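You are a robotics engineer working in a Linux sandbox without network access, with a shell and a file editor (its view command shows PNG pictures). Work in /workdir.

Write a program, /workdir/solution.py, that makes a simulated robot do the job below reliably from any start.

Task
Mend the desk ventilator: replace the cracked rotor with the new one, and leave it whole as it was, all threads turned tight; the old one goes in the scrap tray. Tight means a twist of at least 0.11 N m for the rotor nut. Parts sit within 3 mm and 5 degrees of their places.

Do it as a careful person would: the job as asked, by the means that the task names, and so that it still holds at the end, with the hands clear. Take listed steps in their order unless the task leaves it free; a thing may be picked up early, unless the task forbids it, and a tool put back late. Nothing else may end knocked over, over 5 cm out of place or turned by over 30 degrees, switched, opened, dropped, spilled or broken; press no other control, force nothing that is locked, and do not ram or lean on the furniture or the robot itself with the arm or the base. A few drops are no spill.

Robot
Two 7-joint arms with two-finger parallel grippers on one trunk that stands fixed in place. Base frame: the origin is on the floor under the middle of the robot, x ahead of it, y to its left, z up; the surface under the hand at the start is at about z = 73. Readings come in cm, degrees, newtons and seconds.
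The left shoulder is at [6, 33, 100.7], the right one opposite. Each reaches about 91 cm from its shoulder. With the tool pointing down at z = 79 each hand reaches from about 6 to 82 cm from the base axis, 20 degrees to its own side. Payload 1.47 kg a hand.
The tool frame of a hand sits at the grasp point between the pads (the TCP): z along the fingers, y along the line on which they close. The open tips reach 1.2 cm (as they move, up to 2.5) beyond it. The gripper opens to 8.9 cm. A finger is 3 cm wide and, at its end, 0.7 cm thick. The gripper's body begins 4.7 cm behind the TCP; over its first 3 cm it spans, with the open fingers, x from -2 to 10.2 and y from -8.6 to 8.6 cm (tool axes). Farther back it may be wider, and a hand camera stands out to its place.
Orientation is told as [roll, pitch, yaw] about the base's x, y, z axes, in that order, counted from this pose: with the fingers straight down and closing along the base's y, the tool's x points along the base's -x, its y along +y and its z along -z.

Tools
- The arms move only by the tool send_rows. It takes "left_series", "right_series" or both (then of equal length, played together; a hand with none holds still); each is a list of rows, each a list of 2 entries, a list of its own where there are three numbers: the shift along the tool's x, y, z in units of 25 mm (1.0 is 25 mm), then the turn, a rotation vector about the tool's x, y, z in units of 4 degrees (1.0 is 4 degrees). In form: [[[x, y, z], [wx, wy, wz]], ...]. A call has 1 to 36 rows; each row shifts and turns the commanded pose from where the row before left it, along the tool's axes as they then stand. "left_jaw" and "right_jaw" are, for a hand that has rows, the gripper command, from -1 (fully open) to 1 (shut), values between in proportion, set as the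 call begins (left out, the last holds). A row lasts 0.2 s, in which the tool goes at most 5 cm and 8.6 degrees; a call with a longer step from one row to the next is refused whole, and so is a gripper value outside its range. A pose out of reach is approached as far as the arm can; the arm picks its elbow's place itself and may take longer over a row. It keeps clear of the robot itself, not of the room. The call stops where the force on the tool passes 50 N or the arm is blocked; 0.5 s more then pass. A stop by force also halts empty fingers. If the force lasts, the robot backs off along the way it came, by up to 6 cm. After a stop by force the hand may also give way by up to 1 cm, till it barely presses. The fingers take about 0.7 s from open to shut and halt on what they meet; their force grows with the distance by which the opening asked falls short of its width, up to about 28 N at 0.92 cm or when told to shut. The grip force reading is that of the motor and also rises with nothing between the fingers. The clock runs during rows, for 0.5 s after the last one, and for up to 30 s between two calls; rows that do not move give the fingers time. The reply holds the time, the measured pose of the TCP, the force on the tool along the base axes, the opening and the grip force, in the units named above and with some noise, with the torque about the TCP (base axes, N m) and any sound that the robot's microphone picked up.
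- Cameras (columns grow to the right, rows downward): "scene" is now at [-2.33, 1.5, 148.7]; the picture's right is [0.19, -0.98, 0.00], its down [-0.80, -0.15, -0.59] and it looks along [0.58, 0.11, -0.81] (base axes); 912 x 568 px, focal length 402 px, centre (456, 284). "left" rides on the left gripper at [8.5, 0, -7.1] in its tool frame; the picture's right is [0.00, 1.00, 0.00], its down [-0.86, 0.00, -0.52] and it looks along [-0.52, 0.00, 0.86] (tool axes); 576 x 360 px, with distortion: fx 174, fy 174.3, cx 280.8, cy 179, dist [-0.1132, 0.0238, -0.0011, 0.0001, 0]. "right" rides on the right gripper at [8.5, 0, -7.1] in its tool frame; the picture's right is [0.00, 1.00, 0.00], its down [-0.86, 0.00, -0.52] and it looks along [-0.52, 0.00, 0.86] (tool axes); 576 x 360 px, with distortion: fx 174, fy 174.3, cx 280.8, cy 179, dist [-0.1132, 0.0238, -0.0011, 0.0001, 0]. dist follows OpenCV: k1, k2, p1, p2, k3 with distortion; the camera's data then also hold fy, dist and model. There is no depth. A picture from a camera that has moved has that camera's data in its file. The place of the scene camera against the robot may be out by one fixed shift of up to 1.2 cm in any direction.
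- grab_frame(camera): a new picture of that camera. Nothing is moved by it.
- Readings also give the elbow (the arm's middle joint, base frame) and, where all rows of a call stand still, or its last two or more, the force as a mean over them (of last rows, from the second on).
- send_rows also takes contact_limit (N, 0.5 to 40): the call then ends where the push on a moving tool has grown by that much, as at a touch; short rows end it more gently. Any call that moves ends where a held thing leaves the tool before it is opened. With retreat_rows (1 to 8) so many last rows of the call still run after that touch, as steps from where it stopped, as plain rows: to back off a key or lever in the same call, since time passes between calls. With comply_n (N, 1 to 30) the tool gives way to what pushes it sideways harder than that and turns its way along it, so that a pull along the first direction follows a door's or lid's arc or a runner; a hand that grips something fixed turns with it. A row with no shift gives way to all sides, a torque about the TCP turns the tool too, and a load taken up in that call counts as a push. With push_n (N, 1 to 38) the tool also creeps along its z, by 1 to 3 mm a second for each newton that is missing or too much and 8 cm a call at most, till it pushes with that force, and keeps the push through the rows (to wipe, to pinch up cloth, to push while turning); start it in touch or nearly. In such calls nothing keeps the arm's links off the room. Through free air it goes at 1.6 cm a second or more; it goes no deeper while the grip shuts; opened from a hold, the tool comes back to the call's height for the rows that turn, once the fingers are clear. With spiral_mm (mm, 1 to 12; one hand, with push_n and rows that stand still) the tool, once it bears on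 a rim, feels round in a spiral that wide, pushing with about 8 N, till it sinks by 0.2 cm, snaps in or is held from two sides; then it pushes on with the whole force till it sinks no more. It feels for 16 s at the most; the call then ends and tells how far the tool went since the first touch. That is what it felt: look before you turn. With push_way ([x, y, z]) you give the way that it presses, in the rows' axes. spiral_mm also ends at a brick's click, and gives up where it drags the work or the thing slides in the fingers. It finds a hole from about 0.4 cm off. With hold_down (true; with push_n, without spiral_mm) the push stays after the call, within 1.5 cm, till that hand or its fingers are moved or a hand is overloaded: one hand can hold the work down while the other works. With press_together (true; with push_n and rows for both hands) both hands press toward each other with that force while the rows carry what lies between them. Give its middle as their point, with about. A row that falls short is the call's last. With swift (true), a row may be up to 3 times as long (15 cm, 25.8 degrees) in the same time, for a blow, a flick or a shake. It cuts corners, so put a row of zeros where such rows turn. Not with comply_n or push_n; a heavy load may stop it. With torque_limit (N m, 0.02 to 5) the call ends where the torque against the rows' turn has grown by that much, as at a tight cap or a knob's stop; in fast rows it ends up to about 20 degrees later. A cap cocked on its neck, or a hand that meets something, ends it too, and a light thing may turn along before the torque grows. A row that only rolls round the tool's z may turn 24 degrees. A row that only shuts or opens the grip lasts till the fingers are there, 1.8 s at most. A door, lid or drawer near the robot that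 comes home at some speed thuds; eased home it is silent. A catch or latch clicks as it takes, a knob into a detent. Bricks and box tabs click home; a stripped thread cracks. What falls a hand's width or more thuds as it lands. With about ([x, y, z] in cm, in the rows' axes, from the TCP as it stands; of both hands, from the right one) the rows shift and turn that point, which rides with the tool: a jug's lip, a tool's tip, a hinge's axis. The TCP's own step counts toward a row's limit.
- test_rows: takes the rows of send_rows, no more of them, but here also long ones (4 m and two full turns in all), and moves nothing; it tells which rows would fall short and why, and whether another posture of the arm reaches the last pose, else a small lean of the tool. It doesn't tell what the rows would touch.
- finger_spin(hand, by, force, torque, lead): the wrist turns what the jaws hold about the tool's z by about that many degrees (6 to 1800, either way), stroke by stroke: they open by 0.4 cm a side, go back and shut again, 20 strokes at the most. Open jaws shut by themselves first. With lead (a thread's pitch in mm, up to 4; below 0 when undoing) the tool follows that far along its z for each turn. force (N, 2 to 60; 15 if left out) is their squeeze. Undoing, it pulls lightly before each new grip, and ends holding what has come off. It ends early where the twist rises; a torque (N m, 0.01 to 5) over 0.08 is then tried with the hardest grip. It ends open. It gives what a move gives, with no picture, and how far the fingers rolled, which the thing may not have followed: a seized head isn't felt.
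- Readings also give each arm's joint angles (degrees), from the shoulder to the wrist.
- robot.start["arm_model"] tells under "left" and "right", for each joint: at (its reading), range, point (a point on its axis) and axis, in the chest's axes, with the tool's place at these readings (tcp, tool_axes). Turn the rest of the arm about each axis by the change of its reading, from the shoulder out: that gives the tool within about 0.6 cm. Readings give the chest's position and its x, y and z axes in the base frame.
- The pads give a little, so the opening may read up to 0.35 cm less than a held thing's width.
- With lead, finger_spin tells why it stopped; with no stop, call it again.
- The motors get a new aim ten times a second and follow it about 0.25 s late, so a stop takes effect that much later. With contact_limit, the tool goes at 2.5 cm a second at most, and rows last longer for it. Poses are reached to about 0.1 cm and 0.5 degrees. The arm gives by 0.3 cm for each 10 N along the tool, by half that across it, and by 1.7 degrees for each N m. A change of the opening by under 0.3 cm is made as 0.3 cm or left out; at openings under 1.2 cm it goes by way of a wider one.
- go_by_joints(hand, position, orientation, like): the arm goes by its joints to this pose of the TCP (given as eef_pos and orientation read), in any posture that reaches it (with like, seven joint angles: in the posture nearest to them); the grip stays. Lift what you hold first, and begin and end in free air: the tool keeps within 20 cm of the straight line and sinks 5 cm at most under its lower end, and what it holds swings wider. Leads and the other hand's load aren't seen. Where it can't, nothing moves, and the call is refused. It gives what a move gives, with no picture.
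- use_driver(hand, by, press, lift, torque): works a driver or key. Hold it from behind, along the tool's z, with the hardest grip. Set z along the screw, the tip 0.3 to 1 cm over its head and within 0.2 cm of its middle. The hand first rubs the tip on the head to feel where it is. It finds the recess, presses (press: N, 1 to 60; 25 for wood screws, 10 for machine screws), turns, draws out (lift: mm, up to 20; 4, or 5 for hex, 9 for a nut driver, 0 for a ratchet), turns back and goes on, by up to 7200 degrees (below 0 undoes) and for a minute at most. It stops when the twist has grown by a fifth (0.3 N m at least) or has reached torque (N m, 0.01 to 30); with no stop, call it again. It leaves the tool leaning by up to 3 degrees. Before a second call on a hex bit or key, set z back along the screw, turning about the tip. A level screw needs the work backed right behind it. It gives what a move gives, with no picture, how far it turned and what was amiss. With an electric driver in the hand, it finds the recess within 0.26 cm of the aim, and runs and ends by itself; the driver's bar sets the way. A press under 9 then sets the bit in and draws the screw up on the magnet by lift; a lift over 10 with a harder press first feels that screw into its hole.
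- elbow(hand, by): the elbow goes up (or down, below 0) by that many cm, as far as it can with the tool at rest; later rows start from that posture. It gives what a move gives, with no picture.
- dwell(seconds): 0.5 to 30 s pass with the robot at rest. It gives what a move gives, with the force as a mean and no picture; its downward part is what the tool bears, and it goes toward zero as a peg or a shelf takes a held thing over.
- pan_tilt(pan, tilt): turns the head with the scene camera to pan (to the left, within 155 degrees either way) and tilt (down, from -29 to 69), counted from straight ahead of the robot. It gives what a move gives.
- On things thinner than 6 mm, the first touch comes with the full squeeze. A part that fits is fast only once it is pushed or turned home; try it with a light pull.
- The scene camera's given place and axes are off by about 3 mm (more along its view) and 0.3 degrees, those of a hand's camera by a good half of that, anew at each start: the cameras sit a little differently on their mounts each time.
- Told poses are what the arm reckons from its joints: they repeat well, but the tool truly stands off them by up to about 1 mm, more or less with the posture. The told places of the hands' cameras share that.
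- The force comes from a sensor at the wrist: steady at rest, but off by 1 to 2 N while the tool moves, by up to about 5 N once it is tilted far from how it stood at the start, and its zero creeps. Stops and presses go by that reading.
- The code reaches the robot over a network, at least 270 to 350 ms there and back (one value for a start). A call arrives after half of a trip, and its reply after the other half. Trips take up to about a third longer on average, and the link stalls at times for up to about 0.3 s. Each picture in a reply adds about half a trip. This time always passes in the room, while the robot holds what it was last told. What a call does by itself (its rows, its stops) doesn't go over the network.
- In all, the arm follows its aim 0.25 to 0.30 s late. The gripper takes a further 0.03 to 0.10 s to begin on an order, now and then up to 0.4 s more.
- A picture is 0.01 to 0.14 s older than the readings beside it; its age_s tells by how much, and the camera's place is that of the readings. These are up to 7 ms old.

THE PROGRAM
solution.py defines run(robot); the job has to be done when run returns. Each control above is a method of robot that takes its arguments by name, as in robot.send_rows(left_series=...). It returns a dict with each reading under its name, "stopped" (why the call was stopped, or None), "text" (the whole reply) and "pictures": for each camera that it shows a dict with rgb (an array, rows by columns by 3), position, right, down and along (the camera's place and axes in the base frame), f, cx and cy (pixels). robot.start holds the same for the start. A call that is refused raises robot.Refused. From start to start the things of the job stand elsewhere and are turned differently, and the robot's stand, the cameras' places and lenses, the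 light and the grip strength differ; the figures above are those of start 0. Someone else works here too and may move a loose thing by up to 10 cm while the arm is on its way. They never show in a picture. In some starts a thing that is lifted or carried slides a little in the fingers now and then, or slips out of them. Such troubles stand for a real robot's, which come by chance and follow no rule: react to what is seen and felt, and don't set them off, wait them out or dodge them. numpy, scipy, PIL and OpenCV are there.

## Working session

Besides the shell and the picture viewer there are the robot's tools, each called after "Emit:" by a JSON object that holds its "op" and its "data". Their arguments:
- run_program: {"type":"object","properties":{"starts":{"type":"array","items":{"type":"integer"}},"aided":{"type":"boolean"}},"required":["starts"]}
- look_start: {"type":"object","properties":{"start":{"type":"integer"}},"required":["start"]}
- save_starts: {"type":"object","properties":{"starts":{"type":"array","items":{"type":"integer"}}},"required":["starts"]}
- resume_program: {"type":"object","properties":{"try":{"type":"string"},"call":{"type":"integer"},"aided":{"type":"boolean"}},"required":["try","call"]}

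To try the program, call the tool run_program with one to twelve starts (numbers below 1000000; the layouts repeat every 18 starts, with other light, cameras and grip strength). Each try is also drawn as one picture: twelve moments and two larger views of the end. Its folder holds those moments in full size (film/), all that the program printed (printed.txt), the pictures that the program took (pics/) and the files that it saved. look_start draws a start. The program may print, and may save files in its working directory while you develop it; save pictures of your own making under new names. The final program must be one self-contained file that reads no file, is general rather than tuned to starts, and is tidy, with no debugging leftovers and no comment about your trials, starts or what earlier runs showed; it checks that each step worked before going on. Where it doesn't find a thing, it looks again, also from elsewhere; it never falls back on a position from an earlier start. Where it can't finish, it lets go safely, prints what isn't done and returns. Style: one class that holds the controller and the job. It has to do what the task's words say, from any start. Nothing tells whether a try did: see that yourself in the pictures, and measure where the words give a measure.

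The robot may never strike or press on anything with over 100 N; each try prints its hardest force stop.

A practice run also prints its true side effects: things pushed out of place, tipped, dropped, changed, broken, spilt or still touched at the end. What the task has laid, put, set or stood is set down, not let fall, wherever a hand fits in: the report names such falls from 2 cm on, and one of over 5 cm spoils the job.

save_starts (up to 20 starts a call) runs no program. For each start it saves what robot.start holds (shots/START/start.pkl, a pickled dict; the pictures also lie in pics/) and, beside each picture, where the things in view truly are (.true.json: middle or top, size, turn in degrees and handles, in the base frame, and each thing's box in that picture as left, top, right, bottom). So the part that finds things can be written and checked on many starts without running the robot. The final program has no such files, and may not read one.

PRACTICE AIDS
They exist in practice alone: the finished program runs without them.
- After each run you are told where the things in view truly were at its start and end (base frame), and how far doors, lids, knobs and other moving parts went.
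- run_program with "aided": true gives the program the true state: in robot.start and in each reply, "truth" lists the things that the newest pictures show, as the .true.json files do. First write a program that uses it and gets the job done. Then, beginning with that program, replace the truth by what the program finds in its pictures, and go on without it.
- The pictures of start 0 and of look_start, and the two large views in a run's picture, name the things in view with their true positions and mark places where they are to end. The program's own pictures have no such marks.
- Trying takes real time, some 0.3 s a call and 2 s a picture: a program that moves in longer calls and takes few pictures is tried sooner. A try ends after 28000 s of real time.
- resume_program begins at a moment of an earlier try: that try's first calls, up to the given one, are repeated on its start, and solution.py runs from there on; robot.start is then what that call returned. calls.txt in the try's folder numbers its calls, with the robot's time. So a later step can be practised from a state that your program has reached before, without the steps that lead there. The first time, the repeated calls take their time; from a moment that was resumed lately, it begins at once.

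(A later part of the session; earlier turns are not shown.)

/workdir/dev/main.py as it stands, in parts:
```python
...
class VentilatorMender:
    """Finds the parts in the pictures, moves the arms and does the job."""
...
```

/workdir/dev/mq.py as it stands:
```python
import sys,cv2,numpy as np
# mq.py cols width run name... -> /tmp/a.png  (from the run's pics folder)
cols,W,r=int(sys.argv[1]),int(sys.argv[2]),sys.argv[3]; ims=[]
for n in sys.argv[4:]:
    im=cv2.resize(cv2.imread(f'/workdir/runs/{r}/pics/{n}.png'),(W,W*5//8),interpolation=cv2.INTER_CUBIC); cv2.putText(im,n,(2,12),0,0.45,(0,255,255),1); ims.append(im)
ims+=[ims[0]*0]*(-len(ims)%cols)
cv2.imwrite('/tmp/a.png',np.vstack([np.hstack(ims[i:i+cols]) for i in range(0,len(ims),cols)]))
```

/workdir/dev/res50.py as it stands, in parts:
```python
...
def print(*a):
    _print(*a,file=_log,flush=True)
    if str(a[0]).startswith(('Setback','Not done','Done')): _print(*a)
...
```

View /tmp/a.png

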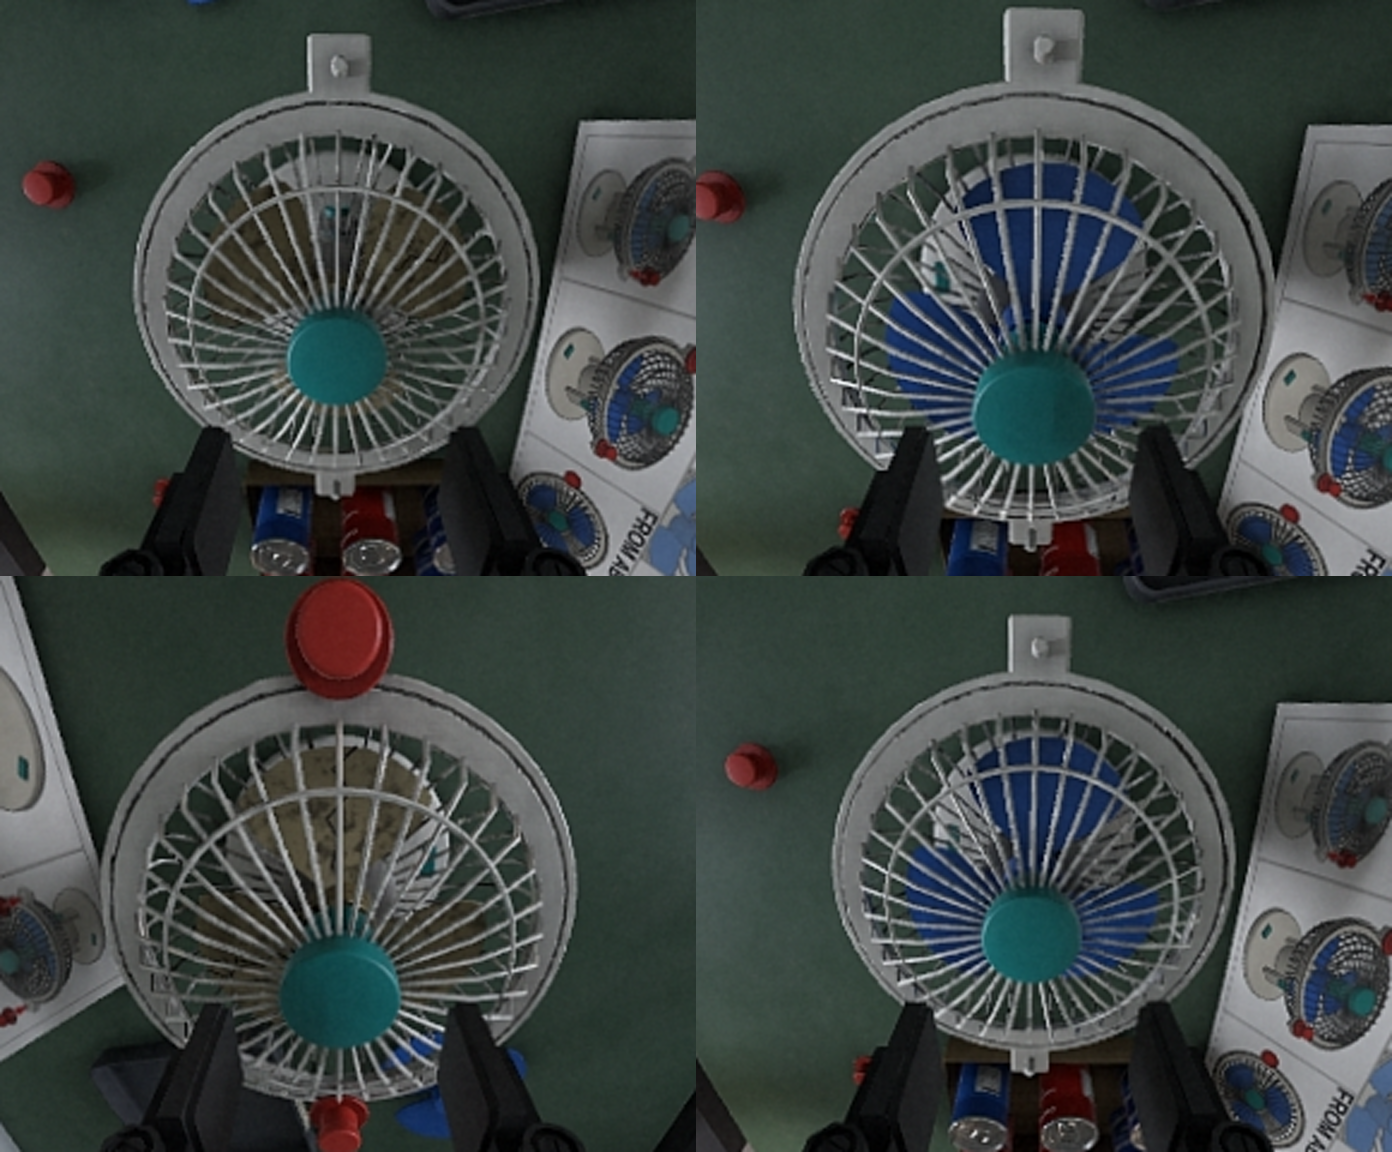

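Emit:
{"op": "run_program", "data": {"starts": [86,87,88,89,90,91,1101,2204,3307,44410,55513,666616]}}

```text
start 86: the program ran to its end; ended at 1103 s after 339 calls; force stops 0; side effects: none; picture: runs/076_start86/film.png
truly, at the start (base frame, cm): new rotor middle [53.9, 22.8, 74.4], turned -104.0 degrees; front guard middle [64.0, -2.0, 87.9], turned -90.0 degrees; rotor nut middle [64.0, -2.0, 86.0], turned -90.0 degrees; guard clip middle [64.0, 8.8, 87.2], turned -90.0 degrees; guard clip middle [64.0, -12.8, 87.2], turned -90.0 degrees; cracked rotor middle [64.0, -2.6, 83.6], turned -90.0 degrees; scrap top [81.3, 22.6, 73.4], turned -84.0 degrees; herring can middle [58.7, -26.4, 77.8], turned -56.0 degrees
truly, at the end (base frame, cm): new rotor middle [63.8, -2.6, 83.6], turned -104.0 degrees; front guard middle [64.0, -2.0, 87.9], turned -90.0 degrees; rotor nut middle [64.0, -2.0, 86.1], turned -84.0 degrees; guard clip middle [64.0, 8.8, 87.2], turned -90.0 degrees; guard clip middle [63.9, -12.8, 87.2], turned -90.0 degrees; cracked rotor middle [81.6, 22.0, 74.8], turned -67.0 degrees; scrap top [81.3, 22.6, 73.4], turned -84.0 degrees; tomato paste can middle [58.7, -34.7, 77.8], turned -73.0 degrees; herring can middle [58.7, -26.4, 77.8], turned -56.0 degrees; tomato paste can middle [67.0, -34.7, 77.8], turned -88.0 degrees; divider middle [69.0, -42.7, 78.2], turned -90.0 degrees; divider middle [69.0, -45.5, 78.2], turned -90.0 degrees; divider middle [69.0, -48.3, 78.2], turned -90.0 degrees; tomato paste can middle [67.0, -26.3, 77.8], turned -100.0 degrees; divider block middle [69.0, -45.5, 74.2], turned 0.0 degrees; card tray middle [67.0, -30.5, 74.7], turned -90.0 degrees
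Done.

start 87: the program ran to its end; ended at 1584 s after 547 calls; force stops 0; side effects: none; picture: runs/076_start87/film.png
truly, at the start (base frame, cm): new rotor middle [44.1, 31.6, 74.4], turned 14.0 degrees; front guard middle [64.0, 3.0, 87.9], turned -90.0 degrees; rotor nut middle [64.0, 3.0, 86.0], turned -90.0 degrees; guard clip middle [64.0, 13.8, 87.2], turned -90.0 degrees; guard clip middle [64.0, -7.8, 87.2], turned -90.0 degrees; cracked rotor middle [64.0, 2.4, 83.6], turned -90.0 degrees; scrap top [88.3, 21.0, 73.4], turned -106.0 degrees; herring can middle [58.7, -21.3, 77.8], turned -56.0 degrees; tomato paste can middle [58.7, -29.6, 77.8], turned -73.0 degrees; tomato paste can middle [67.0, -21.3, 77.8], turned -100.0 degrees; desk ventilator middle [64.0, 3.0, 80.1], turned -90.0 degrees; tomato paste can middle [67.0, -29.6, 77.8], turned -88.0 degrees; card tray middle [67.0, -25.5, 74.7], turned -90.0 degrees; herring can middle [75.3, -21.3, 77.8], turned -140.0 degrees
truly, at the end (base frame, cm): new rotor middle [64.4, 2.7, 83.6], turned -31.0 degrees; front guard middle [63.8, 3.1, 87.9], turned -89.0 degrees; rotor nut middle [63.9, 3.1, 86.0], turned -132.0 degrees; guard clip middle [64.0, 13.9, 87.2], turned 163.0 degrees; guard clip middle [63.8, -7.7, 87.2], turned -90.0 degrees; cracked rotor middle [88.4, 20.6, 74.8], turned -76.0 degrees; scrap top [88.3, 21.0, 73.4], turned -106.0 degrees; tomato paste can middle [58.7, -29.6, 77.8], turned -73.0 degrees; herring can middle [58.7, -21.3, 77.8], turned -56.0 degrees; divider middle [69.0, -43.3, 78.2], turned -90.0 degrees; divider middle [69.0, -40.5, 78.2], turned -90.0 degrees; tomato paste can middle [67.0, -29.6, 77.8], turned -88.0 degrees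; divider middle [69.0, -37.7, 78.2], turned -90.0 degrees; desk ventilator middle [63.9, 3.1, 80.1], turned -90.0 degrees; divider block middle [69.0, -40.5, 74.2], turned 0.0 degrees; tomato paste can middle [67.0, -21.3, 77.8], turned -100.0 degrees
Setback in 'fit the new rotor': the new rotor is not in the fingers
Setback in 'fit the left clip': the left clip is not in the fingers
Done.

start 88: the program ran to its end; ended at 1494 s after 526 calls; force stops 0; side effects: none; picture: runs/076_start88/film.png
truly, at the start (base frame, cm): new rotor middle [38.7, 17.6, 74.4], turned 100.0 degrees; front guard middle [59.0, -2.0, 87.9], turned -90.0 degrees; rotor nut middle [59.0, -2.0, 86.0], turned -90.0 degrees; guard clip middle [59.0, 8.8, 87.2], turned -90.0 degrees; guard clip middle [59.0, -12.8, 87.2], turned -90.0 degrees; cracked rotor middle [59.0, -2.6, 83.6], turned -90.0 degrees; scrap top [74.3, 26.2, 73.4], turned -124.0 degrees; herring can middle [53.7, -26.3, 77.8], turned -56.0 degrees; desk ventilator middle [59.0, -2.0, 80.1], turned -90.0 degrees; tomato paste can middle [53.7, -34.6, 77.8], turned -73.0 degrees; tomato paste can middle [62.0, -26.3, 77.8], turned -100.0 degrees
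truly, at the end (base frame, cm): new rotor middle [58.7, -1.3, 83.6], turned 101.0 degrees; front guard middle [58.7, -1.8, 87.9], turned -84.0 degrees; rotor nut middle [58.8, -1.9, 86.1], turned -177.0 degrees; guard clip middle [58.6, 8.9, 87.2], turned -104.0 degrees; guard clip middle [59.0, -12.7, 87.2], turned -89.0 degrees; cracked rotor middle [75.2, 25.6, 74.8], turned -57.0 degrees; scrap top [74.3, 26.2, 73.4], turned -124.0 degrees; tomato paste can middle [53.7, -34.6, 77.8], turned -73.0 degrees; herring can middle [53.7, -26.3, 77.8], turned -56.0 degrees; tomato paste can middle [62.0, -34.6, 77.8], turned -88.0 degrees; divider middle [64.0, -42.7, 78.2], turned -90.0 degrees; divider middle [64.0, -45.5, 78.2], turned -90.0 degrees; divider middle [64.0, -48.3, 78.2], turned -90.0 degrees; tomato paste can middle [62.0, -26.3, 77.8], turned -100.0 degrees; divider block middle [64.0, -45.5, 74.2], turned 0.0 degrees; card tray middle [62.0, -30.5, 74.7], turned -90.0 degrees
Setback in 'unscrew the nut': the nut is not in the fingers
Setback in 'unscrew the nut': it found no way there; nothing moved
Setback in clearing the right hand: it found no way there; nothing moved
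Setback in clearing the right hand: it found no way there; nothing moved
Done.

start 89: the program ran to its end; ended at 1093 s after 330 calls; force stops 0; side effects: none; picture: runs/076_start89/film.png
truly, at the start (base frame, cm): new rotor middle [50.9, 24.4, 74.4], turned -18.0 degrees; front guard middle [59.0, -2.0, 87.9], turned -90.0 degrees; rotor nut middle [59.0, -2.0, 86.0], turned -90.0 degrees; guard clip middle [59.0, 8.8, 87.2], turned -90.0 degrees; guard clip middle [59.0, -12.8, 87.2], turned -90.0 degrees; cracked rotor middle [59.0, -2.6, 83.6], turned -90.0 degrees; scrap top [81.6, 20.8, 73.4], turned -90.0 degrees; desk ventilator middle [59.0, -2.0, 80.1], turned -90.0 degrees; herring can middle [53.7, -26.3, 77.8], turned -56.0 degrees; tomato paste can middle [53.7, -34.6, 77.8], turned -73.0 degrees; tomato paste can middle [62.0, -26.3, 77.8], turned -100.0 degrees
truly, at the end (base frame, cm): new rotor middle [59.5, -1.8, 83.6], turned 12.0 degrees; front guard middle [58.9, -2.0, 87.9], turned -92.0 degrees; rotor nut middle [58.9, -2.0, 86.0], turned -77.0 degrees; guard clip middle [59.2, 8.8, 87.2], turned -90.0 degrees; guard clip middle [58.6, -12.8, 87.2], turned -75.0 degrees; cracked rotor middle [82.0, 20.4, 74.8], turned -67.0 degrees; scrap top [81.6, 20.8, 73.4], turned -90.0 degrees; tomato paste can middle [53.7, -34.6, 77.8], turned -73.0 degrees; herring can middle [53.7, -26.3, 77.8], turned -56.0 degrees; tomato paste can middle [62.0, -34.6, 77.8], turned -88.0 degrees; divider middle [64.0, -42.7, 78.2], turned -90.0 degrees; divider middle [64.0, -45.5, 78.2], turned -90.0 degrees; divider middle [64.0, -48.3, 78.2], turned -90.0 degrees; tomato paste can middle [62.0, -26.3, 77.8], turned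 -100.0 degrees; divider block middle [64.0, -45.5, 74.2], turned 0.0 degrees; card tray middle [62.0, -30.5, 74.7], turned -90.0 degrees
Done.

start 90: the program ran to its end; ended at 1078 s after 347 calls; force stops 0; side effects: none; picture: runs/076_start90/film.png
truly, at the start (base frame, cm): new rotor middle [38.2, 9.9, 74.4], turned 17.0 degrees; front guard middle [59.0, -2.0, 87.9], turned -90.0 degrees; rotor nut middle [59.0, -2.0, 86.0], turned -90.0 degrees; guard clip middle [59.0, 8.8, 87.2], turned -90.0 degrees; guard clip middle [59.0, -12.8, 87.2], turned -90.0 degrees; cracked rotor middle [59.0, -2.6, 83.6], turned -90.0 degrees; scrap top [71.0, 25.2, 73.4], turned -70.0 degrees; herring can middle [53.7, -26.3, 77.8], turned -56.0 degrees; tomato paste can middle [53.7, -34.6, 77.8], turned -73.0 degrees; tomato paste can middle [62.0, -26.3, 77.8], turned -100.0 degrees; desk ventilator middle [59.0, -2.0, 80.1], turned -90.0 degrees; tomato paste can middle [62.0, -34.6, 77.8], turned -88.0 degrees; card tray middle [62.0, -30.5, 74.7], turned -90.0 degrees; herring can middle [70.3, -26.3, 77.8], turned -140.0 degrees; herring can middle [70.3, -34.6, 77.8], turned -139.0 degrees; divider middle [64.0, -42.7, 78.2], turned -90.0 degrees
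truly, at the end (base frame, cm): new rotor middle [59.5, -1.5, 83.6], turned 14.0 degrees; front guard middle [58.8, -1.6, 87.9], turned -88.0 degrees; rotor nut middle [58.9, -1.6, 86.0], turned -77.0 degrees; guard clip middle [59.3, 9.2, 87.2], turned -120.0 degrees; guard clip middle [58.6, -12.4, 87.2], turned -89.0 degrees; cracked rotor middle [71.5, 24.7, 74.8], turned -62.0 degrees; scrap top [71.0, 25.2, 73.4], turned -70.0 degrees; tomato paste can middle [53.7, -34.6, 77.8], turned -73.0 degrees; herring can middle [53.7, -26.3, 77.8], turned -56.0 degrees; tomato paste can middle [62.0, -34.6, 77.8], turned -88.0 degrees; divider middle [64.0, -42.7, 78.2], turned -90.0 degrees; divider middle [64.0, -45.5, 78.2], turned -90.0 degrees; divider middle [64.0, -48.3, 78.2], turned -90.0 degrees; tomato paste can middle [62.0, -26.3, 77.8], turned -100.0 degrees; divider block middle [64.0, -45.5, 74.2], turned 0.0 degrees; card tray middle [62.0, -30.5, 74.7], turned -90.0 degrees
Done.

start 91: the program ran to its end; ended at 1067 s after 339 calls; force stops 0; side effects: none; picture: runs/076_start91/film.png
truly, at the start (base frame, cm): new rotor middle [37.4, 9.6, 74.4], turned -137.0 degrees; front guard middle [59.0, -2.0, 87.9], turned -90.0 degrees; rotor nut middle [59.0, -2.0, 86.0], turned -90.0 degrees; guard clip middle [59.0, 8.8, 87.2], turned -90.0 degrees; guard clip middle [59.0, -12.8, 87.2], turned -90.0 degrees; cracked rotor middle [59.0, -2.6, 83.6], turned -90.0 degrees; scrap top [69.0, 25.3, 73.4], turned -92.0 degrees; herring can middle [53.7, -26.4, 77.8], turned -56.0 degrees; desk ventilator middle [59.0, -2.0, 80.1], turned -90.0 degrees
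truly, at the end (base frame, cm): new rotor middle [58.4, -2.4, 83.6], turned -137.0 degrees; front guard middle [58.8, -2.0, 87.9], turned -91.0 degrees; rotor nut middle [58.8, -2.0, 86.1], turned -55.0 degrees; guard clip middle [58.9, 8.8, 87.2], turned -105.0 degrees; guard clip middle [58.7, -12.8, 87.2], turned -89.0 degrees; cracked rotor middle [69.3, 24.8, 74.8], turned -63.0 degrees; scrap top [69.0, 25.3, 73.4], turned -92.0 degrees; tomato paste can middle [53.7, -34.7, 77.8], turned -73.0 degrees; herring can middle [53.7, -26.4, 77.8], turned -56.0 degrees; tomato paste can middle [62.0, -34.7, 77.8], turned -88.0 degrees; divider middle [64.0, -42.7, 78.2], turned -90.0 degrees; divider middle [64.0, -45.5, 78.2], turned -90.0 degrees; divider middle [64.0, -48.3, 78.2], turned -90.0 degrees; tomato paste can middle [62.0, -26.3, 77.8], turned -100.0 degrees; divider block middle [64.0, -45.5, 74.2], turned 0.0 degrees; card tray middle [62.0, -30.5, 74.7], turned -90.0 degrees
Done.

start 1101: the program ran to its end; ended at 1127 s after 348 calls; force stops 0; side effects: none; picture: runs/076_start1101/film.png
truly, at the start (base frame, cm): new rotor middle [52.4, 27.3, 74.4], turned 64.0 degrees; front guard middle [59.0, -2.0, 87.9], turned -90.0 degrees; rotor nut middle [59.0, -2.0, 86.0], turned -90.0 degrees; guard clip middle [59.0, 8.8, 87.2], turned -90.0 degrees; guard clip middle [59.0, -12.8, 87.2], turned -90.0 degrees; cracked rotor middle [59.0, -2.6, 83.6], turned -90.0 degrees; scrap top [79.3, 20.8, 73.4], turned -90.0 degrees; herring can middle [53.7, -26.3, 77.8], turned -56.0 degrees; desk ventilator middle [59.0, -2.0, 80.1], turned -90.0 degrees; tomato paste can middle [62.0, -26.3, 77.8], turned -100.0 degrees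; tomato paste can middle [53.7, -34.6, 77.8], turned -73.0 degrees
truly, at the end (base frame, cm): new rotor middle [58.4, -1.5, 83.6], turned 129.0 degrees; front guard middle [58.7, -1.9, 87.9], turned -93.0 degrees; rotor nut middle [58.8, -2.0, 86.0], turned -90.0 degrees; guard clip middle [58.9, 8.8, 87.2], turned -89.0 degrees; guard clip middle [58.7, -12.8, 87.2], turned -90.0 degrees; cracked rotor middle [79.5, 20.0, 74.8], turned -66.0 degrees; scrap top [79.3, 20.8, 73.4], turned -90.0 degrees; tomato paste can middle [53.7, -34.6, 77.8], turned -73.0 degrees; herring can middle [53.7, -26.3, 77.8], turned -56.0 degrees; tomato paste can middle [62.0, -34.6, 77.8], turned -88.0 degrees; divider middle [64.0, -42.7, 78.2], turned -90.0 degrees; divider middle [64.0, -45.5, 78.2], turned -90.0 degrees; divider middle [64.0, -48.3, 78.2], turned -90.0 degrees; tomato paste can middle [62.0, -26.3, 77.8], turned -100.0 degrees; divider block middle [64.0, -45.5, 74.2], turned 0.0 degrees; card tray middle [62.0, -30.5, 74.7], turned -90.0 degrees
Done.

start 2204: the program ran to its end; ended at 1120 s after 358 calls; force stops 0; side effects: none; picture: runs/076_start2204/film.png
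truly, at the start (base frame, cm): new rotor middle [40.2, 23.8, 74.4], turned 19.0 degrees; front guard middle [59.0, -2.0, 87.9], turned -90.0 degrees; rotor nut middle [59.0, -2.0, 86.0], turned -90.0 degrees; guard clip middle [59.0, 8.8, 87.2], turned -90.0 degrees; guard clip middle [59.0, -12.8, 87.2], turned -90.0 degrees; cracked rotor middle [59.0, -2.6, 83.6], turned -90.0 degrees; scrap top [68.9, 28.1, 73.4], turned -97.0 degrees; herring can middle [53.7, -26.4, 77.8], turned -56.0 degrees; desk ventilator middle [59.0, -2.0, 80.1], turned -90.0 degrees; scrap tray middle [68.9, 28.1, 74.4], turned -97.0 degrees
truly, at the end (base frame, cm): new rotor middle [59.5, -1.8, 83.6], turned 19.0 degrees; front guard middle [58.9, -2.0, 87.9], turned -90.0 degrees; rotor nut middle [58.9, -2.0, 86.0], turned -73.0 degrees; guard clip middle [58.9, 8.8, 87.2], turned -90.0 degrees; guard clip middle [59.0, -12.8, 87.2], turned -89.0 degrees; cracked rotor middle [69.4, 27.4, 74.8], turned -60.0 degrees; scrap top [68.9, 28.1, 73.4], turned -97.0 degrees; tomato paste can middle [53.7, -34.7, 77.8], turned -73.0 degrees; herring can middle [53.7, -26.4, 77.8], turned -56.0 degrees; tomato paste can middle [62.0, -34.7, 77.8], turned -88.0 degrees; divider middle [64.0, -42.7, 78.2], turned -90.0 degrees; divider middle [64.0, -45.5, 78.2], turned -90.0 degrees; divider middle [64.0, -48.3, 78.2], turned -90.0 degrees; tomato paste can middle [62.0, -26.3, 77.8], turned -100.0 degrees; divider block middle [64.0, -45.5, 74.2], turned 0.0 degrees; card tray middle [62.0, -30.5, 74.7], turned -90.0 degrees
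Done.

start 3307: the program ran to its end; ended at 1072 s after 338 calls; force stops 0; side effects: none; picture: runs/076_start3307/film.png
truly, at the start (base frame, cm): new rotor middle [57.9, 25.9, 74.4], turned -1.0 degrees; front guard middle [59.0, 3.0, 87.9], turned -90.0 degrees; rotor nut middle [59.0, 3.0, 86.0], turned -90.0 degrees; guard clip middle [59.0, 13.8, 87.2], turned -90.0 degrees; guard clip middle [59.0, -7.8, 87.2], turned -90.0 degrees; cracked rotor middle [59.0, 2.4, 83.6], turned -90.0 degrees; scrap top [76.5, 28.3, 73.4], turned -87.0 degrees; herring can middle [53.7, -21.4, 77.8], turned -56.0 degrees; desk ventilator middle [59.0, 3.0, 80.1], turned -90.0 degrees; tomato paste can middle [62.0, -21.3, 77.8], turned -100.0 degrees; tomato paste can middle [53.7, -29.7, 77.8], turned -73.0 degrees; tomato paste can middle [62.0, -29.7, 77.8], turned -88.0 degrees; card tray middle [62.0, -25.5, 74.7], turned -90.0 degrees; herring can middle [70.3, -21.3, 77.8], turned -140.0 degrees; herring can middle [70.3, -29.6, 77.8], turned -139.0 degrees; divider middle [64.0, -37.7, 78.2], turned -90.0 degrees
truly, at the end (base frame, cm): new rotor middle [59.5, 3.1, 83.6], turned -2.0 degrees; front guard middle [58.7, 3.1, 87.9], turned -88.0 degrees; rotor nut middle [58.8, 3.1, 86.0], turned -87.0 degrees; guard clip middle [58.8, 13.9, 87.2], turned -89.0 degrees; guard clip middle [58.8, -7.7, 87.2], turned -89.0 degrees; cracked rotor middle [77.0, 27.8, 74.8], turned -63.0 degrees; scrap top [76.5, 28.3, 73.4], turned -87.0 degrees; tomato paste can middle [53.7, -29.7, 77.8], turned -73.0 degrees; divider middle [64.0, -43.3, 78.2], turned -90.0 degrees; divider middle [64.0, -40.5, 78.2], turned -90.0 degrees; divider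 middle [64.0, -37.7, 78.2], turned -90.0 degrees; tomato paste can middle [62.0, -29.7, 77.8], turned -88.0 degrees; herring can middle [53.7, -21.4, 77.8], turned -56.0 degrees; desk ventilator middle [58.8, 3.1, 80.1], turned -90.0 degrees; divider block middle [64.0, -40.5, 74.2], turned 0.0 degrees; tomato paste can middle [62.0, -21.3, 77.8], turned -100.0 degrees
Done.

start 44410: the program ran to its end; ended at 1996 s after 740 calls; force stops 0; side effects: none; picture: runs/076_start44410/film.png
truly, at the start (base frame, cm): new rotor middle [49.2, 34.8, 74.4], turned -109.0 degrees; front guard middle [59.0, 3.0, 87.9], turned -90.0 degrees; rotor nut middle [59.0, 3.0, 86.0], turned -90.0 degrees; guard clip middle [59.0, 13.8, 87.2], turned -90.0 degrees; guard clip middle [59.0, -7.8, 87.2], turned -90.0 degrees; cracked rotor middle [59.0, 2.4, 83.6], turned -90.0 degrees; scrap top [75.1, 29.4, 73.4], turned -77.0 degrees; herring can middle [53.7, -21.4, 77.8], turned -56.0 degrees; desk ventilator middle [59.0, 3.0, 80.1], turned -90.0 degrees; tomato paste can middle [53.7, -29.7, 77.8], turned -73.0 degrees; tomato paste can middle [62.0, -21.3, 77.8], turned -100.0 degrees
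truly, at the end (base frame, cm): new rotor middle [58.8, 2.5, 83.6], turned -105.0 degrees; front guard middle [59.0, 3.1, 87.9], turned -135.0 degrees; rotor nut middle [59.0, 3.1, 86.1], turned 20.0 degrees; guard clip middle [59.0, 13.9, 87.2], turned -108.0 degrees; guard clip middle [58.9, -7.7, 87.2], turned 23.0 degrees; cracked rotor middle [75.7, 29.0, 74.8], turned -62.0 degrees; scrap top [75.1, 29.4, 73.4], turned -77.0 degrees; tomato paste can middle [53.7, -29.7, 77.8], turned -73.0 degrees; divider middle [64.0, -43.3, 78.2], turned -90.0 degrees; divider middle [64.0, -40.5, 78.2], turned -90.0 degrees; divider middle [64.0, -37.7, 78.2], turned -90.0 degrees; tomato paste can middle [62.0, -29.7, 77.8], turned -88.0 degrees; herring can middle [53.7, -21.4, 77.8], turned -56.0 degrees; desk ventilator middle [59.0, 3.1, 80.1], turned -90.0 degrees; divider block middle [64.0, -40.5, 74.2], turned 0.0 degrees; tomato paste can middle [62.0, -21.3, 77.8], turned -100.0 degrees
Setback in 'take the right clip off': the right clip is not in the fingers
Setback in 'unscrew the nut': the nut is not in the fingers
Setback in 'unscrew the nut': the fingers met something beside the nut
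Setback in 'put the old rotor in the scrap tray': the old rotor is not in the fingers
Setback in 'fit the new rotor': the new rotor is not in the fingers
Setback in 'fit the guard': the guard is not in the fingers
Done.

start 55513: the program ran to its end; ended at 1090 s after 342 calls; force stops 0; side effects: none; picture: runs/076_start55513/film.png
truly, at the start (base frame, cm): new rotor middle [37.4, 9.7, 74.4], turned -137.0 degrees; front guard middle [59.0, -2.0, 87.9], turned -90.0 degrees; rotor nut middle [59.0, -2.0, 86.0], turned -90.0 degrees; guard clip middle [59.0, 8.8, 87.2], turned -90.0 degrees; guard clip middle [59.0, -12.8, 87.2], turned -90.0 degrees; cracked rotor middle [59.0, -2.6, 83.6], turned -90.0 degrees; scrap top [69.0, 25.3, 73.4], turned -92.0 degrees; herring can middle [53.7, -26.3, 77.8], turned -56.0 degrees; desk ventilator middle [59.0, -2.0, 80.1], turned -90.0 degrees; tomato paste can middle [53.7, -34.6, 77.8], turned -73.0 degrees; tomato paste can middle [62.0, -26.3, 77.8], turned -100.0 degrees
truly, at the end (base frame, cm): new rotor middle [58.4, -2.3, 83.6], turned -140.0 degrees; front guard middle [58.9, -1.8, 87.9], turned -95.0 degrees; rotor nut middle [58.9, -1.8, 86.0], turned -84.0 degrees; guard clip middle [59.9, 8.9, 87.2], turned -89.0 degrees; guard clip middle [58.0, -12.6, 87.2], turned -90.0 degrees; cracked rotor middle [69.2, 24.5, 74.8], turned -64.0 degrees; scrap top [69.0, 25.3, 73.4], turned -92.0 degrees; tomato paste can middle [53.7, -34.6, 77.8], turned -73.0 degrees; herring can middle [53.7, -26.3, 77.8], turned -56.0 degrees; tomato paste can middle [62.0, -34.6, 77.8], turned -88.0 degrees; divider middle [64.0, -42.7, 78.2], turned -90.0 degrees; divider middle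 [64.0, -45.5, 78.2], turned -90.0 degrees; divider middle [64.0, -48.3, 78.2], turned -90.0 degrees; tomato paste can middle [62.0, -26.3, 77.8], turned -100.0 degrees; divider block middle [64.0, -45.5, 74.2], turned 0.0 degrees; card tray middle [62.0, -30.5, 74.7], turned -90.0 degrees
Done.

start 666616: the program ran to its end; ended at 1515 s after 538 calls; force stops 0; side effects: none; picture: runs/076_start666616/film.png
truly, at the start (base frame, cm): new rotor middle [49.2, 34.8, 74.4], turned -109.0 degrees; front guard middle [59.0, 3.0, 87.9], turned -90.0 degrees; rotor nut middle [59.0, 3.0, 86.0], turned -90.0 degrees; guard clip middle [59.0, 13.8, 87.2], turned -90.0 degrees; guard clip middle [59.0, -7.8, 87.2], turned -90.0 degrees; cracked rotor middle [59.0, 2.4, 83.6], turned -90.0 degrees; scrap top [75.0, 29.5, 73.4], turned -77.0 degrees; herring can middle [53.7, -21.3, 77.8], turned -56.0 degrees; desk ventilator middle [59.0, 3.0, 80.1], turned -90.0 degrees; tomato paste can middle [53.7, -29.6, 77.8], turned -73.0 degrees; tomato paste can middle [62.0, -21.3, 77.8], turned -100.0 degrees
truly, at the end (base frame, cm): new rotor middle [59.0, 2.6, 83.6], turned -50.0 degrees; front guard middle [58.5, 3.2, 87.9], turned -85.0 degrees; rotor nut middle [58.6, 3.1, 86.0], turned -171.0 degrees; guard clip middle [58.9, 13.9, 87.2], turned -60.0 degrees; guard clip middle [58.3, -7.7, 87.2], turned -90.0 degrees; cracked rotor middle [75.6, 28.8, 74.8], turned -63.0 degrees; scrap top [75.0, 29.5, 73.4], turned -77.0 degrees; tomato paste can middle [53.7, -29.6, 77.8], turned -73.0 degrees; divider middle [64.0, -43.3, 78.2], turned -90.0 degrees; divider middle [64.0, -40.5, 78.2], turned -90.0 degrees; divider middle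 [64.0, -37.7, 78.2], turned -90.0 degrees; tomato paste can middle [62.0, -29.6, 77.8], turned -88.0 degrees; herring can middle [53.7, -21.3, 77.8], turned -56.0 degrees; desk ventilator middle [58.6, 3.1, 80.1], turned -92.0 degrees; divider block middle [64.0, -40.5, 74.2], turned 0.0 degrees; tomato paste can middle [62.0, -21.3, 77.8], turned -100.0 degrees
Setback in 'unscrew the nut': the nut is not in the fingers
Done.
```

```bash
cd /workdir; grep -n -i "refus" runs/076_start88/calls.txt | head; awk '$1>=175 && $1<=400' runs/076_start88/calls.txt | awk '{printf "%s:%s:%s%s ", $1,$2,substr($4,1,4),($5?"!":"")}' | fold -w 200; cat dev/probe.py | head -20; ls runs/076_start88/pics | grep png | sed 's/.png//' | tr '\n' ' '
```

```text
175:576.5:send 176:576.8:grab 177:581.9:send 178:587.3:send 179:588.6:send 180:592.6:send 181:593.7:send 182:595.7:send 183:597.2:send 184:598.8:send 185:600.5:send 186:602.1:send 187:604.2:send 188:6
08.6:send 189:611.2:go_b 190:612.9:send 191:615.0:send 192:618.2:send 193:621.6:send 194:622.9:send 195:624.3:send 196:627.0:send 197:629.4:send 198:630.9:send 199:631.2:grab 200:633.8:send 201:639.7:
send 202:640.0:grab 203:643.1:send 204:644.3:send 205:651.8:send 206:652.8:send 207:653.9:send 208:655.9:send 209:658.0:send 210:659.4:send 211:662.6:send 212:663.7:send 213:664.8:send 214:668.2:send 
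215:669.5:send 216:671.1:send 217:673.8:send 218:676.2:send 219:677.5:send 220:677.8:grab 221:680.4:send 222:686.3:send 223:686.6:grab 224:689.5:send 225:690.8:send 226:698.2:send 227:700.1:send 228:7
01.5:send 229:703.0:send 230:706.3:send 231:707.4:send 232:708.8:send 233:712.5:send 234:713.8:send 235:715.2:send 236:717.9:send 237:720.5:send 238:721.7:send 239:722.0:grab 240:723.8:send 241:729.7:
send 242:730.0:grab 243:732.5:send 244:734.4:send 245:734.7:grab 246:737.7:send 247:738.0:grab 248:740.7:send 249:747.3:send 250:747.6:grab 251:750.3:send 252:752.8:send 253:753.1:grab 254:755.0:send 
255:761.3:send 256:762.5:send 257:766.8:send 258:768.0:send 259:769.1:send 260:770.9:send 261:772.9:send 262:774.6:send 263:776.2:send 264:778.3:send 265:780.2:send 266:780.8:grab 267:781.6:grab 268:7
94.5:send 269:795.8:send 270:797.2:send 271:799.9:send 272:802.1:go_b 273:805.4:send 274:806.6:send 275:808.7:send 276:809.0:grab 277:809.6:grab 278:813.3:send 279:815.1:send 280:816.4:send 281:816.7:
grab 282:818.6:send 283:825.3:send 284:825.6:grab 285:828.1:send 286:829.9:send 287:830.2:grab 288:831.9:send 289:837.4:send 290:838.6:send 291:842.6:send 292:844.7:send 293:846.0:send 294:847.6:send 
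295:850.5:send 296:852.1:send 297:854.3:go_b 298:859.4:send 299:861.5:send 300:864.7:send 301:868.0:send 302:869.3:send 303:870.7:send 304:871.0:grab 305:874.1:send 306:879.1:send 307:882.9:send 308:8
83.1:grab 309:885.1:send 310:891.8:send 311:892.1:grab 312:894.6:send 313:898.0:send 314:899.2:send 315:899.5:grab 316:900.2:grab 317:903.7:send 318:906.6:go_b 319:909.9:send 320:910.2:grab 321:913.7:
send 322:915.0:send 323:919.0:send 324:920.1:send 325:921.9:send 326:923.4:send 327:926.8:send 328:928.2:send 329:930.9:send 330:933.1:send 331:936.5:send 332:939.9:send 333:941.4:send 334:943.0:send 
335:945.5:send 336:946.7:send 337:947.0:grab 338:950.6:send 339:953.5:go_b 340:956.7:send 341:958.0:send 342:960.0:send 343:960.3:grab 344:961.0:grab 345:964.3:send 346:964.6:grab 347:966.3:send 348:9
71.6:send 349:971.9:grab 350:973.4:send 351:976.1:send 352:978.1:send 353:979.4:send 354:982.2:send 355:985.4:send 356:987.9:send 357:994.2:send 358:995.5:send 359:996.9:send 360:998.2:send 361:1001.4
:send 362:1001.6:grab 363:1002.3:grab 364:1002.9:grab 365:1007.0:send 366:1007.2:grab 367:1009.2:send 368:1015.0:send 369:1015.3:grab 370:1018.7:send 371:1021.9:send 372:1023.2:send 373:1023.5:grab 37
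4:1024.1:grab 375:1028.4:send 376:1028.7:grab 377:1030.6:send 378:1036.5:send 379:1036.8:grab 380:1038.3:send 381:1041.0:send 382:1042.0:send 383:1043.9:send 384:1045.2:send 385:1047.0:send 386:1048.7
:send 387:1050.7:send 388:1053.5:send 389:1056.4:send 390:1057.5:send 391:1058.5:send 392:1061.2:send 393:1129.0:fing 394:1195.1:fing 395:1217.5:fing 396:1218.8:send 397:1220.2:send 398:1221.7:send 39
9:1224.4:go_b 400:1227.6:send class Probe(Resumed):
    def take_clip_off(s,hand):
        part=CLIPS['right']; place=np.array([60.2,-12.7])
        for h,yaw,lean in (('right',-330,-45),('right',-345,-45),('right',-15,-45),('right',0,-45),('right',-315,-35),('right',-330,-35),('right',-210,-35),('right',-195,-35),('right',-165,35),('right',-165,45)):
            p=s.with_lean(s.any_way_up(part),lean); pt=np.append(s.aside(p,place,yaw,lean),TABLE+p.grip); ax=s.axes(yaw,lean); entry=pt-ENTRY*ax[:,2]
            try:
                s.travel(h,entry[:2],yaw,lean); s.jaw(h,5.25); s.approach(h,entry); s.approach(h,pt-0.3*ax[:,2]); r='free'
            except (RuntimeError,s.robot.Refused) as t: r=str(t)[:40]
            print('Setback-probe',yaw,lean,r,'short by',round(np.linalg.norm(s.pose(h)[0]-pt),1),s.state[h+'_force'],s.state[h+'_wrist_torque'])
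            s.let_go()
Main=Probe
000_left 000_right 000_scene 006_scene 011_left 013_left 020_left 027_left 035_right 041_right 043_scene 047_left 059_left 074_scene 087_left 100_right 113_scene 127_left 129_left 137_scene 149_left 163_scene 175_left 176_scene 178_left 181_left 184_scene 200_scene 205_right 208_right 212_scene 236_right 239_right 259_right 262_right 279_right 282_right 285_scene 287_right 290_right 293_scene 308_scene 310_scene 320_left 321_scene 325_right 328_right 331_scene 348_scene 352_left 355_left 359_left 360_scene 364_left 381_left 388_left 389_scene 391_left 394_left 407_left 408_left 409_scene 411_left 414_left 418_left 419_scene 421_left 424_left 449_left 471_left 472_scene 474_left 477_left 489_left 491_left 493_left 495_scene 497_left 500_left 529_left 533_left 535_scene 539_right 542_right 571_right 
```

View /workdir/runs/076_start88/film.png

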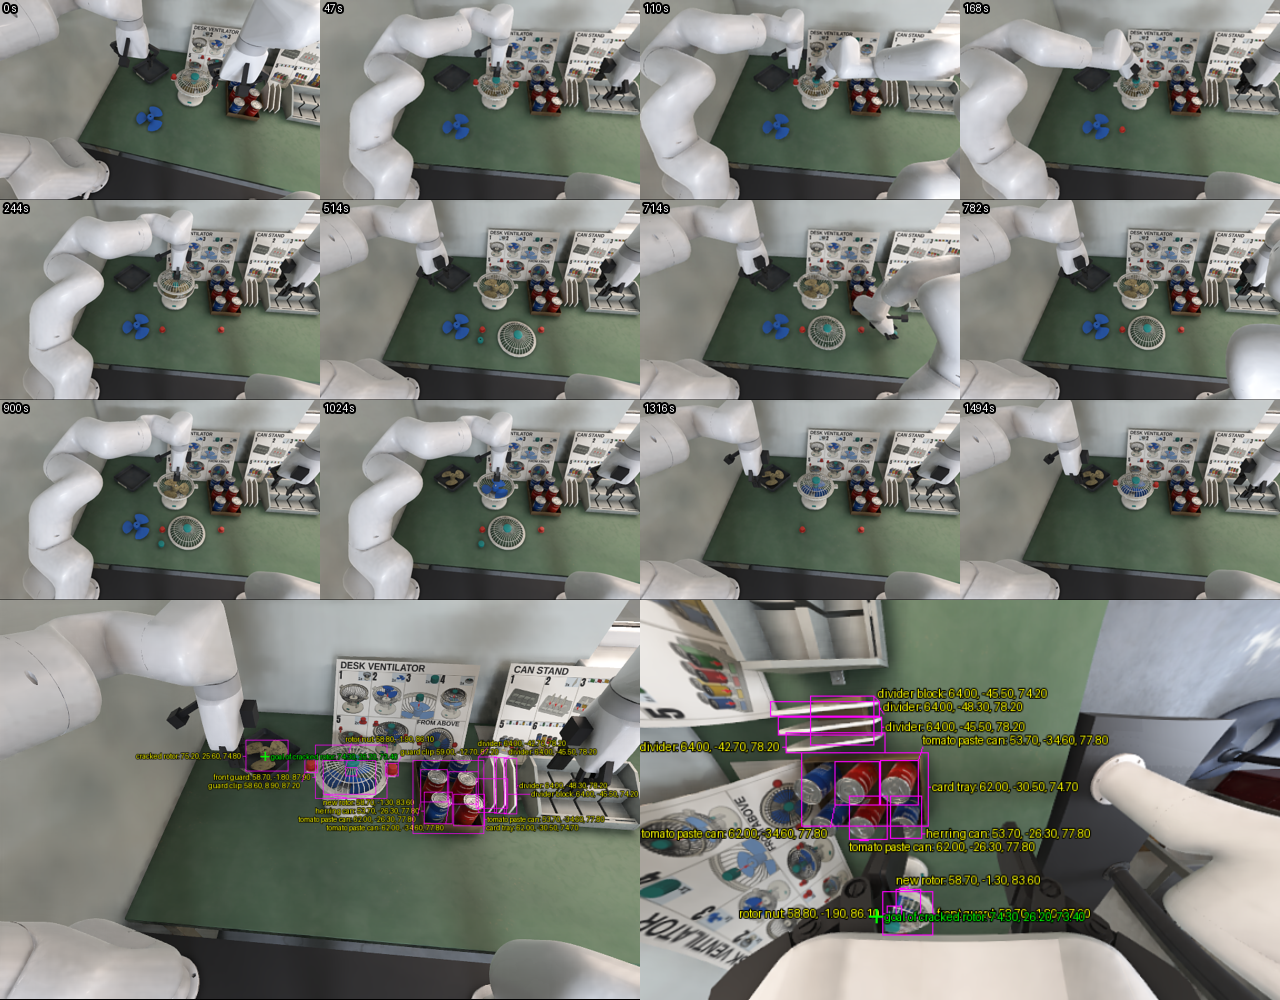

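```bash
cd /workdir; cat dev/main.py dev/log.py > solution.py
```

```text
(no output)
```

Emit:
{"op": "run_program", "data": {"starts": [88,44410,55513], "aided": true}}

```text
start 88: the program ran to its end; ended at 1105 s after 351 calls; force stops 0; side effects: none; picture: runs/077_start88/film.png
truly, at the start (base frame, cm): new rotor middle [38.7, 17.6, 74.4], turned 100.0 degrees; front guard middle [59.0, -2.0, 87.9], turned -90.0 degrees; rotor nut middle [59.0, -2.0, 86.0], turned -90.0 degrees; guard clip middle [59.0, 8.8, 87.2], turned -90.0 degrees; guard clip middle [59.0, -12.8, 87.2], turned -90.0 degrees; cracked rotor middle [59.0, -2.6, 83.6], turned -90.0 degrees; scrap top [74.3, 26.2, 73.4], turned -124.0 degrees; herring can middle [53.7, -26.3, 77.8], turned -56.0 degrees; desk ventilator middle [59.0, -2.0, 80.1], turned -90.0 degrees; tomato paste can middle [53.7, -34.6, 77.8], turned -73.0 degrees; tomato paste can middle [62.0, -26.3, 77.8], turned -100.0 degrees
truly, at the end (base frame, cm): new rotor middle [58.6, -1.3, 83.6], turned 101.0 degrees; front guard middle [58.7, -1.9, 87.9], turned -90.0 degrees; rotor nut middle [58.7, -1.9, 86.0], turned -59.0 degrees; guard clip middle [58.7, 8.9, 87.2], turned -104.0 degrees; guard clip middle [58.7, -12.7, 87.2], turned -89.0 degrees; cracked rotor middle [74.8, 25.6, 74.8], turned -62.0 degrees; scrap top [74.3, 26.2, 73.4], turned -124.0 degrees; tomato paste can middle [53.7, -34.6, 77.8], turned -73.0 degrees; herring can middle [53.7, -26.3, 77.8], turned -56.0 degrees; tomato paste can middle [62.0, -34.6, 77.8], turned -88.0 degrees; divider middle [64.0, -42.7, 78.2], turned -90.0 degrees; divider middle [64.0, -45.5, 78.2], turned -90.0 degrees;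 divider middle [64.0, -48.3, 78.2], turned -90.0 degrees; tomato paste can middle [62.0, -26.3, 77.8], turned -100.0 degrees; divider block middle [64.0, -45.5, 74.2], turned 0.0 degrees; card tray middle [62.0, -30.5, 74.7], turned -90.0 degrees
Done.

start 44410: the program ran to its end; ended at 1092 s after 337 calls; force stops 0; side effects: none; picture: runs/077_start44410/film.png
truly, at the start (base frame, cm): new rotor middle [49.2, 34.8, 74.4], turned -109.0 degrees; front guard middle [59.0, 3.0, 87.9], turned -90.0 degrees; rotor nut middle [59.0, 3.0, 86.0], turned -90.0 degrees; guard clip middle [59.0, 13.8, 87.2], turned -90.0 degrees; guard clip middle [59.0, -7.8, 87.2], turned -90.0 degrees; cracked rotor middle [59.0, 2.4, 83.6], turned -90.0 degrees; scrap top [75.1, 29.4, 73.4], turned -77.0 degrees; herring can middle [53.7, -21.4, 77.8], turned -56.0 degrees; desk ventilator middle [59.0, 3.0, 80.1], turned -90.0 degrees; tomato paste can middle [53.7, -29.7, 77.8], turned -73.0 degrees; tomato paste can middle [62.0, -21.3, 77.8], turned -100.0 degrees
truly, at the end (base frame, cm): new rotor middle [59.5, 2.7, 83.6], turned -40.0 degrees; front guard middle [59.0, 3.1, 87.9], turned -90.0 degrees; rotor nut middle [59.0, 3.1, 86.1], turned -83.0 degrees; guard clip middle [58.9, 13.9, 87.2], turned -90.0 degrees; guard clip middle [59.1, -7.7, 87.2], turned -90.0 degrees; cracked rotor middle [75.6, 28.9, 74.8], turned -63.0 degrees; scrap top [75.1, 29.4, 73.4], turned -77.0 degrees; tomato paste can middle [53.7, -29.7, 77.8], turned -73.0 degrees; divider middle [64.0, -43.3, 78.2], turned -90.0 degrees; divider middle [64.0, -40.5, 78.2], turned -90.0 degrees; divider middle [64.0, -37.7, 78.2], turned -90.0 degrees; tomato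 paste can middle [62.0, -29.7, 77.8], turned -88.0 degrees; herring can middle [53.7, -21.4, 77.8], turned -56.0 degrees; desk ventilator middle [59.0, 3.1, 80.1], turned -90.0 degrees; divider block middle [64.0, -40.5, 74.2], turned 0.0 degrees; tomato paste can middle [62.0, -21.3, 77.8], turned -100.0 degrees
Done.

start 55513: the program ran to its end; ended at 1090 s after 348 calls; force stops 0; side effects: none; picture: runs/077_start55513/film.png
truly, at the start (base frame, cm): new rotor middle [37.4, 9.7, 74.4], turned -137.0 degrees; front guard middle [59.0, -2.0, 87.9], turned -90.0 degrees; rotor nut middle [59.0, -2.0, 86.0], turned -90.0 degrees; guard clip middle [59.0, 8.8, 87.2], turned -90.0 degrees; guard clip middle [59.0, -12.8, 87.2], turned -90.0 degrees; cracked rotor middle [59.0, -2.6, 83.6], turned -90.0 degrees; scrap top [69.0, 25.3, 73.4], turned -92.0 degrees; herring can middle [53.7, -26.3, 77.8], turned -56.0 degrees; desk ventilator middle [59.0, -2.0, 80.1], turned -90.0 degrees; tomato paste can middle [53.7, -34.6, 77.8], turned -73.0 degrees; tomato paste can middle [62.0, -26.3, 77.8], turned -100.0 degrees
truly, at the end (base frame, cm): new rotor middle [58.5, -2.4, 83.6], turned -137.0 degrees; front guard middle [59.0, -1.9, 87.9], turned -91.0 degrees; rotor nut middle [59.0, -1.9, 86.0], turned -92.0 degrees; guard clip middle [59.1, 8.9, 87.2], turned -91.0 degrees; guard clip middle [58.8, -12.7, 87.2], turned -90.0 degrees; cracked rotor middle [69.3, 24.5, 74.8], turned -64.0 degrees; scrap top [69.0, 25.3, 73.4], turned -92.0 degrees; tomato paste can middle [53.7, -34.6, 77.8], turned -73.0 degrees; herring can middle [53.7, -26.3, 77.8], turned -56.0 degrees; tomato paste can middle [62.0, -34.6,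 77.8], turned -88.0 degrees; divider middle [64.0, -42.7, 78.2], turned -90.0 degrees; divider middle [64.0, -45.5, 78.2], turned -90.0 degrees; divider middle [64.0, -48.3, 78.2], turned -90.0 degrees; tomato paste can middle [62.0, -26.3, 77.8], turned -100.0 degrees; divider block middle [64.0, -45.5, 74.2], turned 0.0 degrees; card tray middle [62.0, -30.5, 74.7], turned -90.0 degrees
Done.
```

```bash
cd /workdir; cat dev/main.py - > solution.py <<'E'

def run(robot):
    s=VentilatorMender(robot)
    def show(tag):
        L=s.state; print(tag,L['right_eef_pos'],L['right_orientation'],L['right_joint angles'],L['right_elbow'],L['right_finger_gap'],L['stopped'] if 'stopped' in L else '')
    show('start')
    print([ (j['range']) for j in robot.start['arm_model']['right']['joints']] if 'arm_model' in robot.start and 'joints' in robot.start['arm_model']['right'] else '')
E
```

```text
(no output)
```

Emit:
{"op": "resume_program", "data": {"try": "076_start88", "call": 265}}

```text
start 88: the program ran to its end; ended at 780 s after 0 calls; force stops 0; side effects: cf nut is still touched; picture: runs/078_start88/film.png
truly, at the start (base frame, cm): new rotor middle [38.7, 17.6, 74.4], turned 100.0 degrees; front guard middle [59.0, -2.0, 87.9], turned -90.0 degrees; rotor nut middle [59.0, -2.0, 86.0], turned -90.0 degrees; guard clip middle [59.0, 8.8, 87.2], turned -90.0 degrees; guard clip middle [59.0, -12.8, 87.2], turned -90.0 degrees; cracked rotor middle [59.0, -2.6, 83.6], turned -90.0 degrees; scrap top [74.3, 26.2, 73.4], turned -124.0 degrees; herring can middle [53.7, -26.3, 77.8], turned -56.0 degrees; desk ventilator middle [59.0, -2.0, 80.1], turned -90.0 degrees; tomato paste can middle [53.7, -34.6, 77.8], turned -73.0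 degrees; tomato paste can middle [62.0, -26.3, 77.8], turned -100.0 degrees
truly, at the end (base frame, cm): new rotor middle [38.7, 17.6, 74.4], turned 100.0 degrees; front guard middle [38.1, -9.0, 75.4], turned -115.0 degrees; rotor nut middle [44.0, -42.0, 102.1], turned 109.0 degrees; guard clip middle [38.1, 3.5, 74.0], turned -119.0 degrees; guard clip middle [40.6, -27.1, 74.0], turned -89.0 degrees; cracked rotor middle [58.9, -2.6, 83.6], turned -89.0 degrees; scrap top [74.3, 26.2, 73.4], turned -124.0 degrees; tomato paste can middle [53.7, -34.6, 77.8], turned -73.0 degrees; herring can middle [53.7, -26.3, 77.8], turned -56.0 degrees; tomato paste can middle [62.0, -34.6, 77.8], turned -88.0 degrees; divider middle [64.0, -42.7, 78.2], turned -90.0 degrees; divider middle [64.0, -45.5, 78.2], turned -90.0 degrees; divider middle [64.0, -48.3, 78.2], turned -90.0 degrees; tomato paste can middle [62.0, -26.3, 77.8], turned -100.0 degrees; divider block middle [64.0, -45.5, 74.2], turned 0.0 degrees; card tray middle [62.0, -30.5, 74.7], turned -90.0 degrees
start [44.02, -42.09, 103.99] [0.2, 0.0, 89.9] [103.3, 30.1, -129.2, 121.2, 23.1, 80.0, 55.8] [7.2, -20.6, 127.69] 2.92 None
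```

```bash
cd /workdir; python3 dev/mq.py 4 400 076_start88 205_right 208_right 236_right 239_right 259_right 262_right 279_right 282_right 285_scene 287_right 290_right 293_scene 308_scene 310_scene 325_right 328_right
```

```text
(no output)
```

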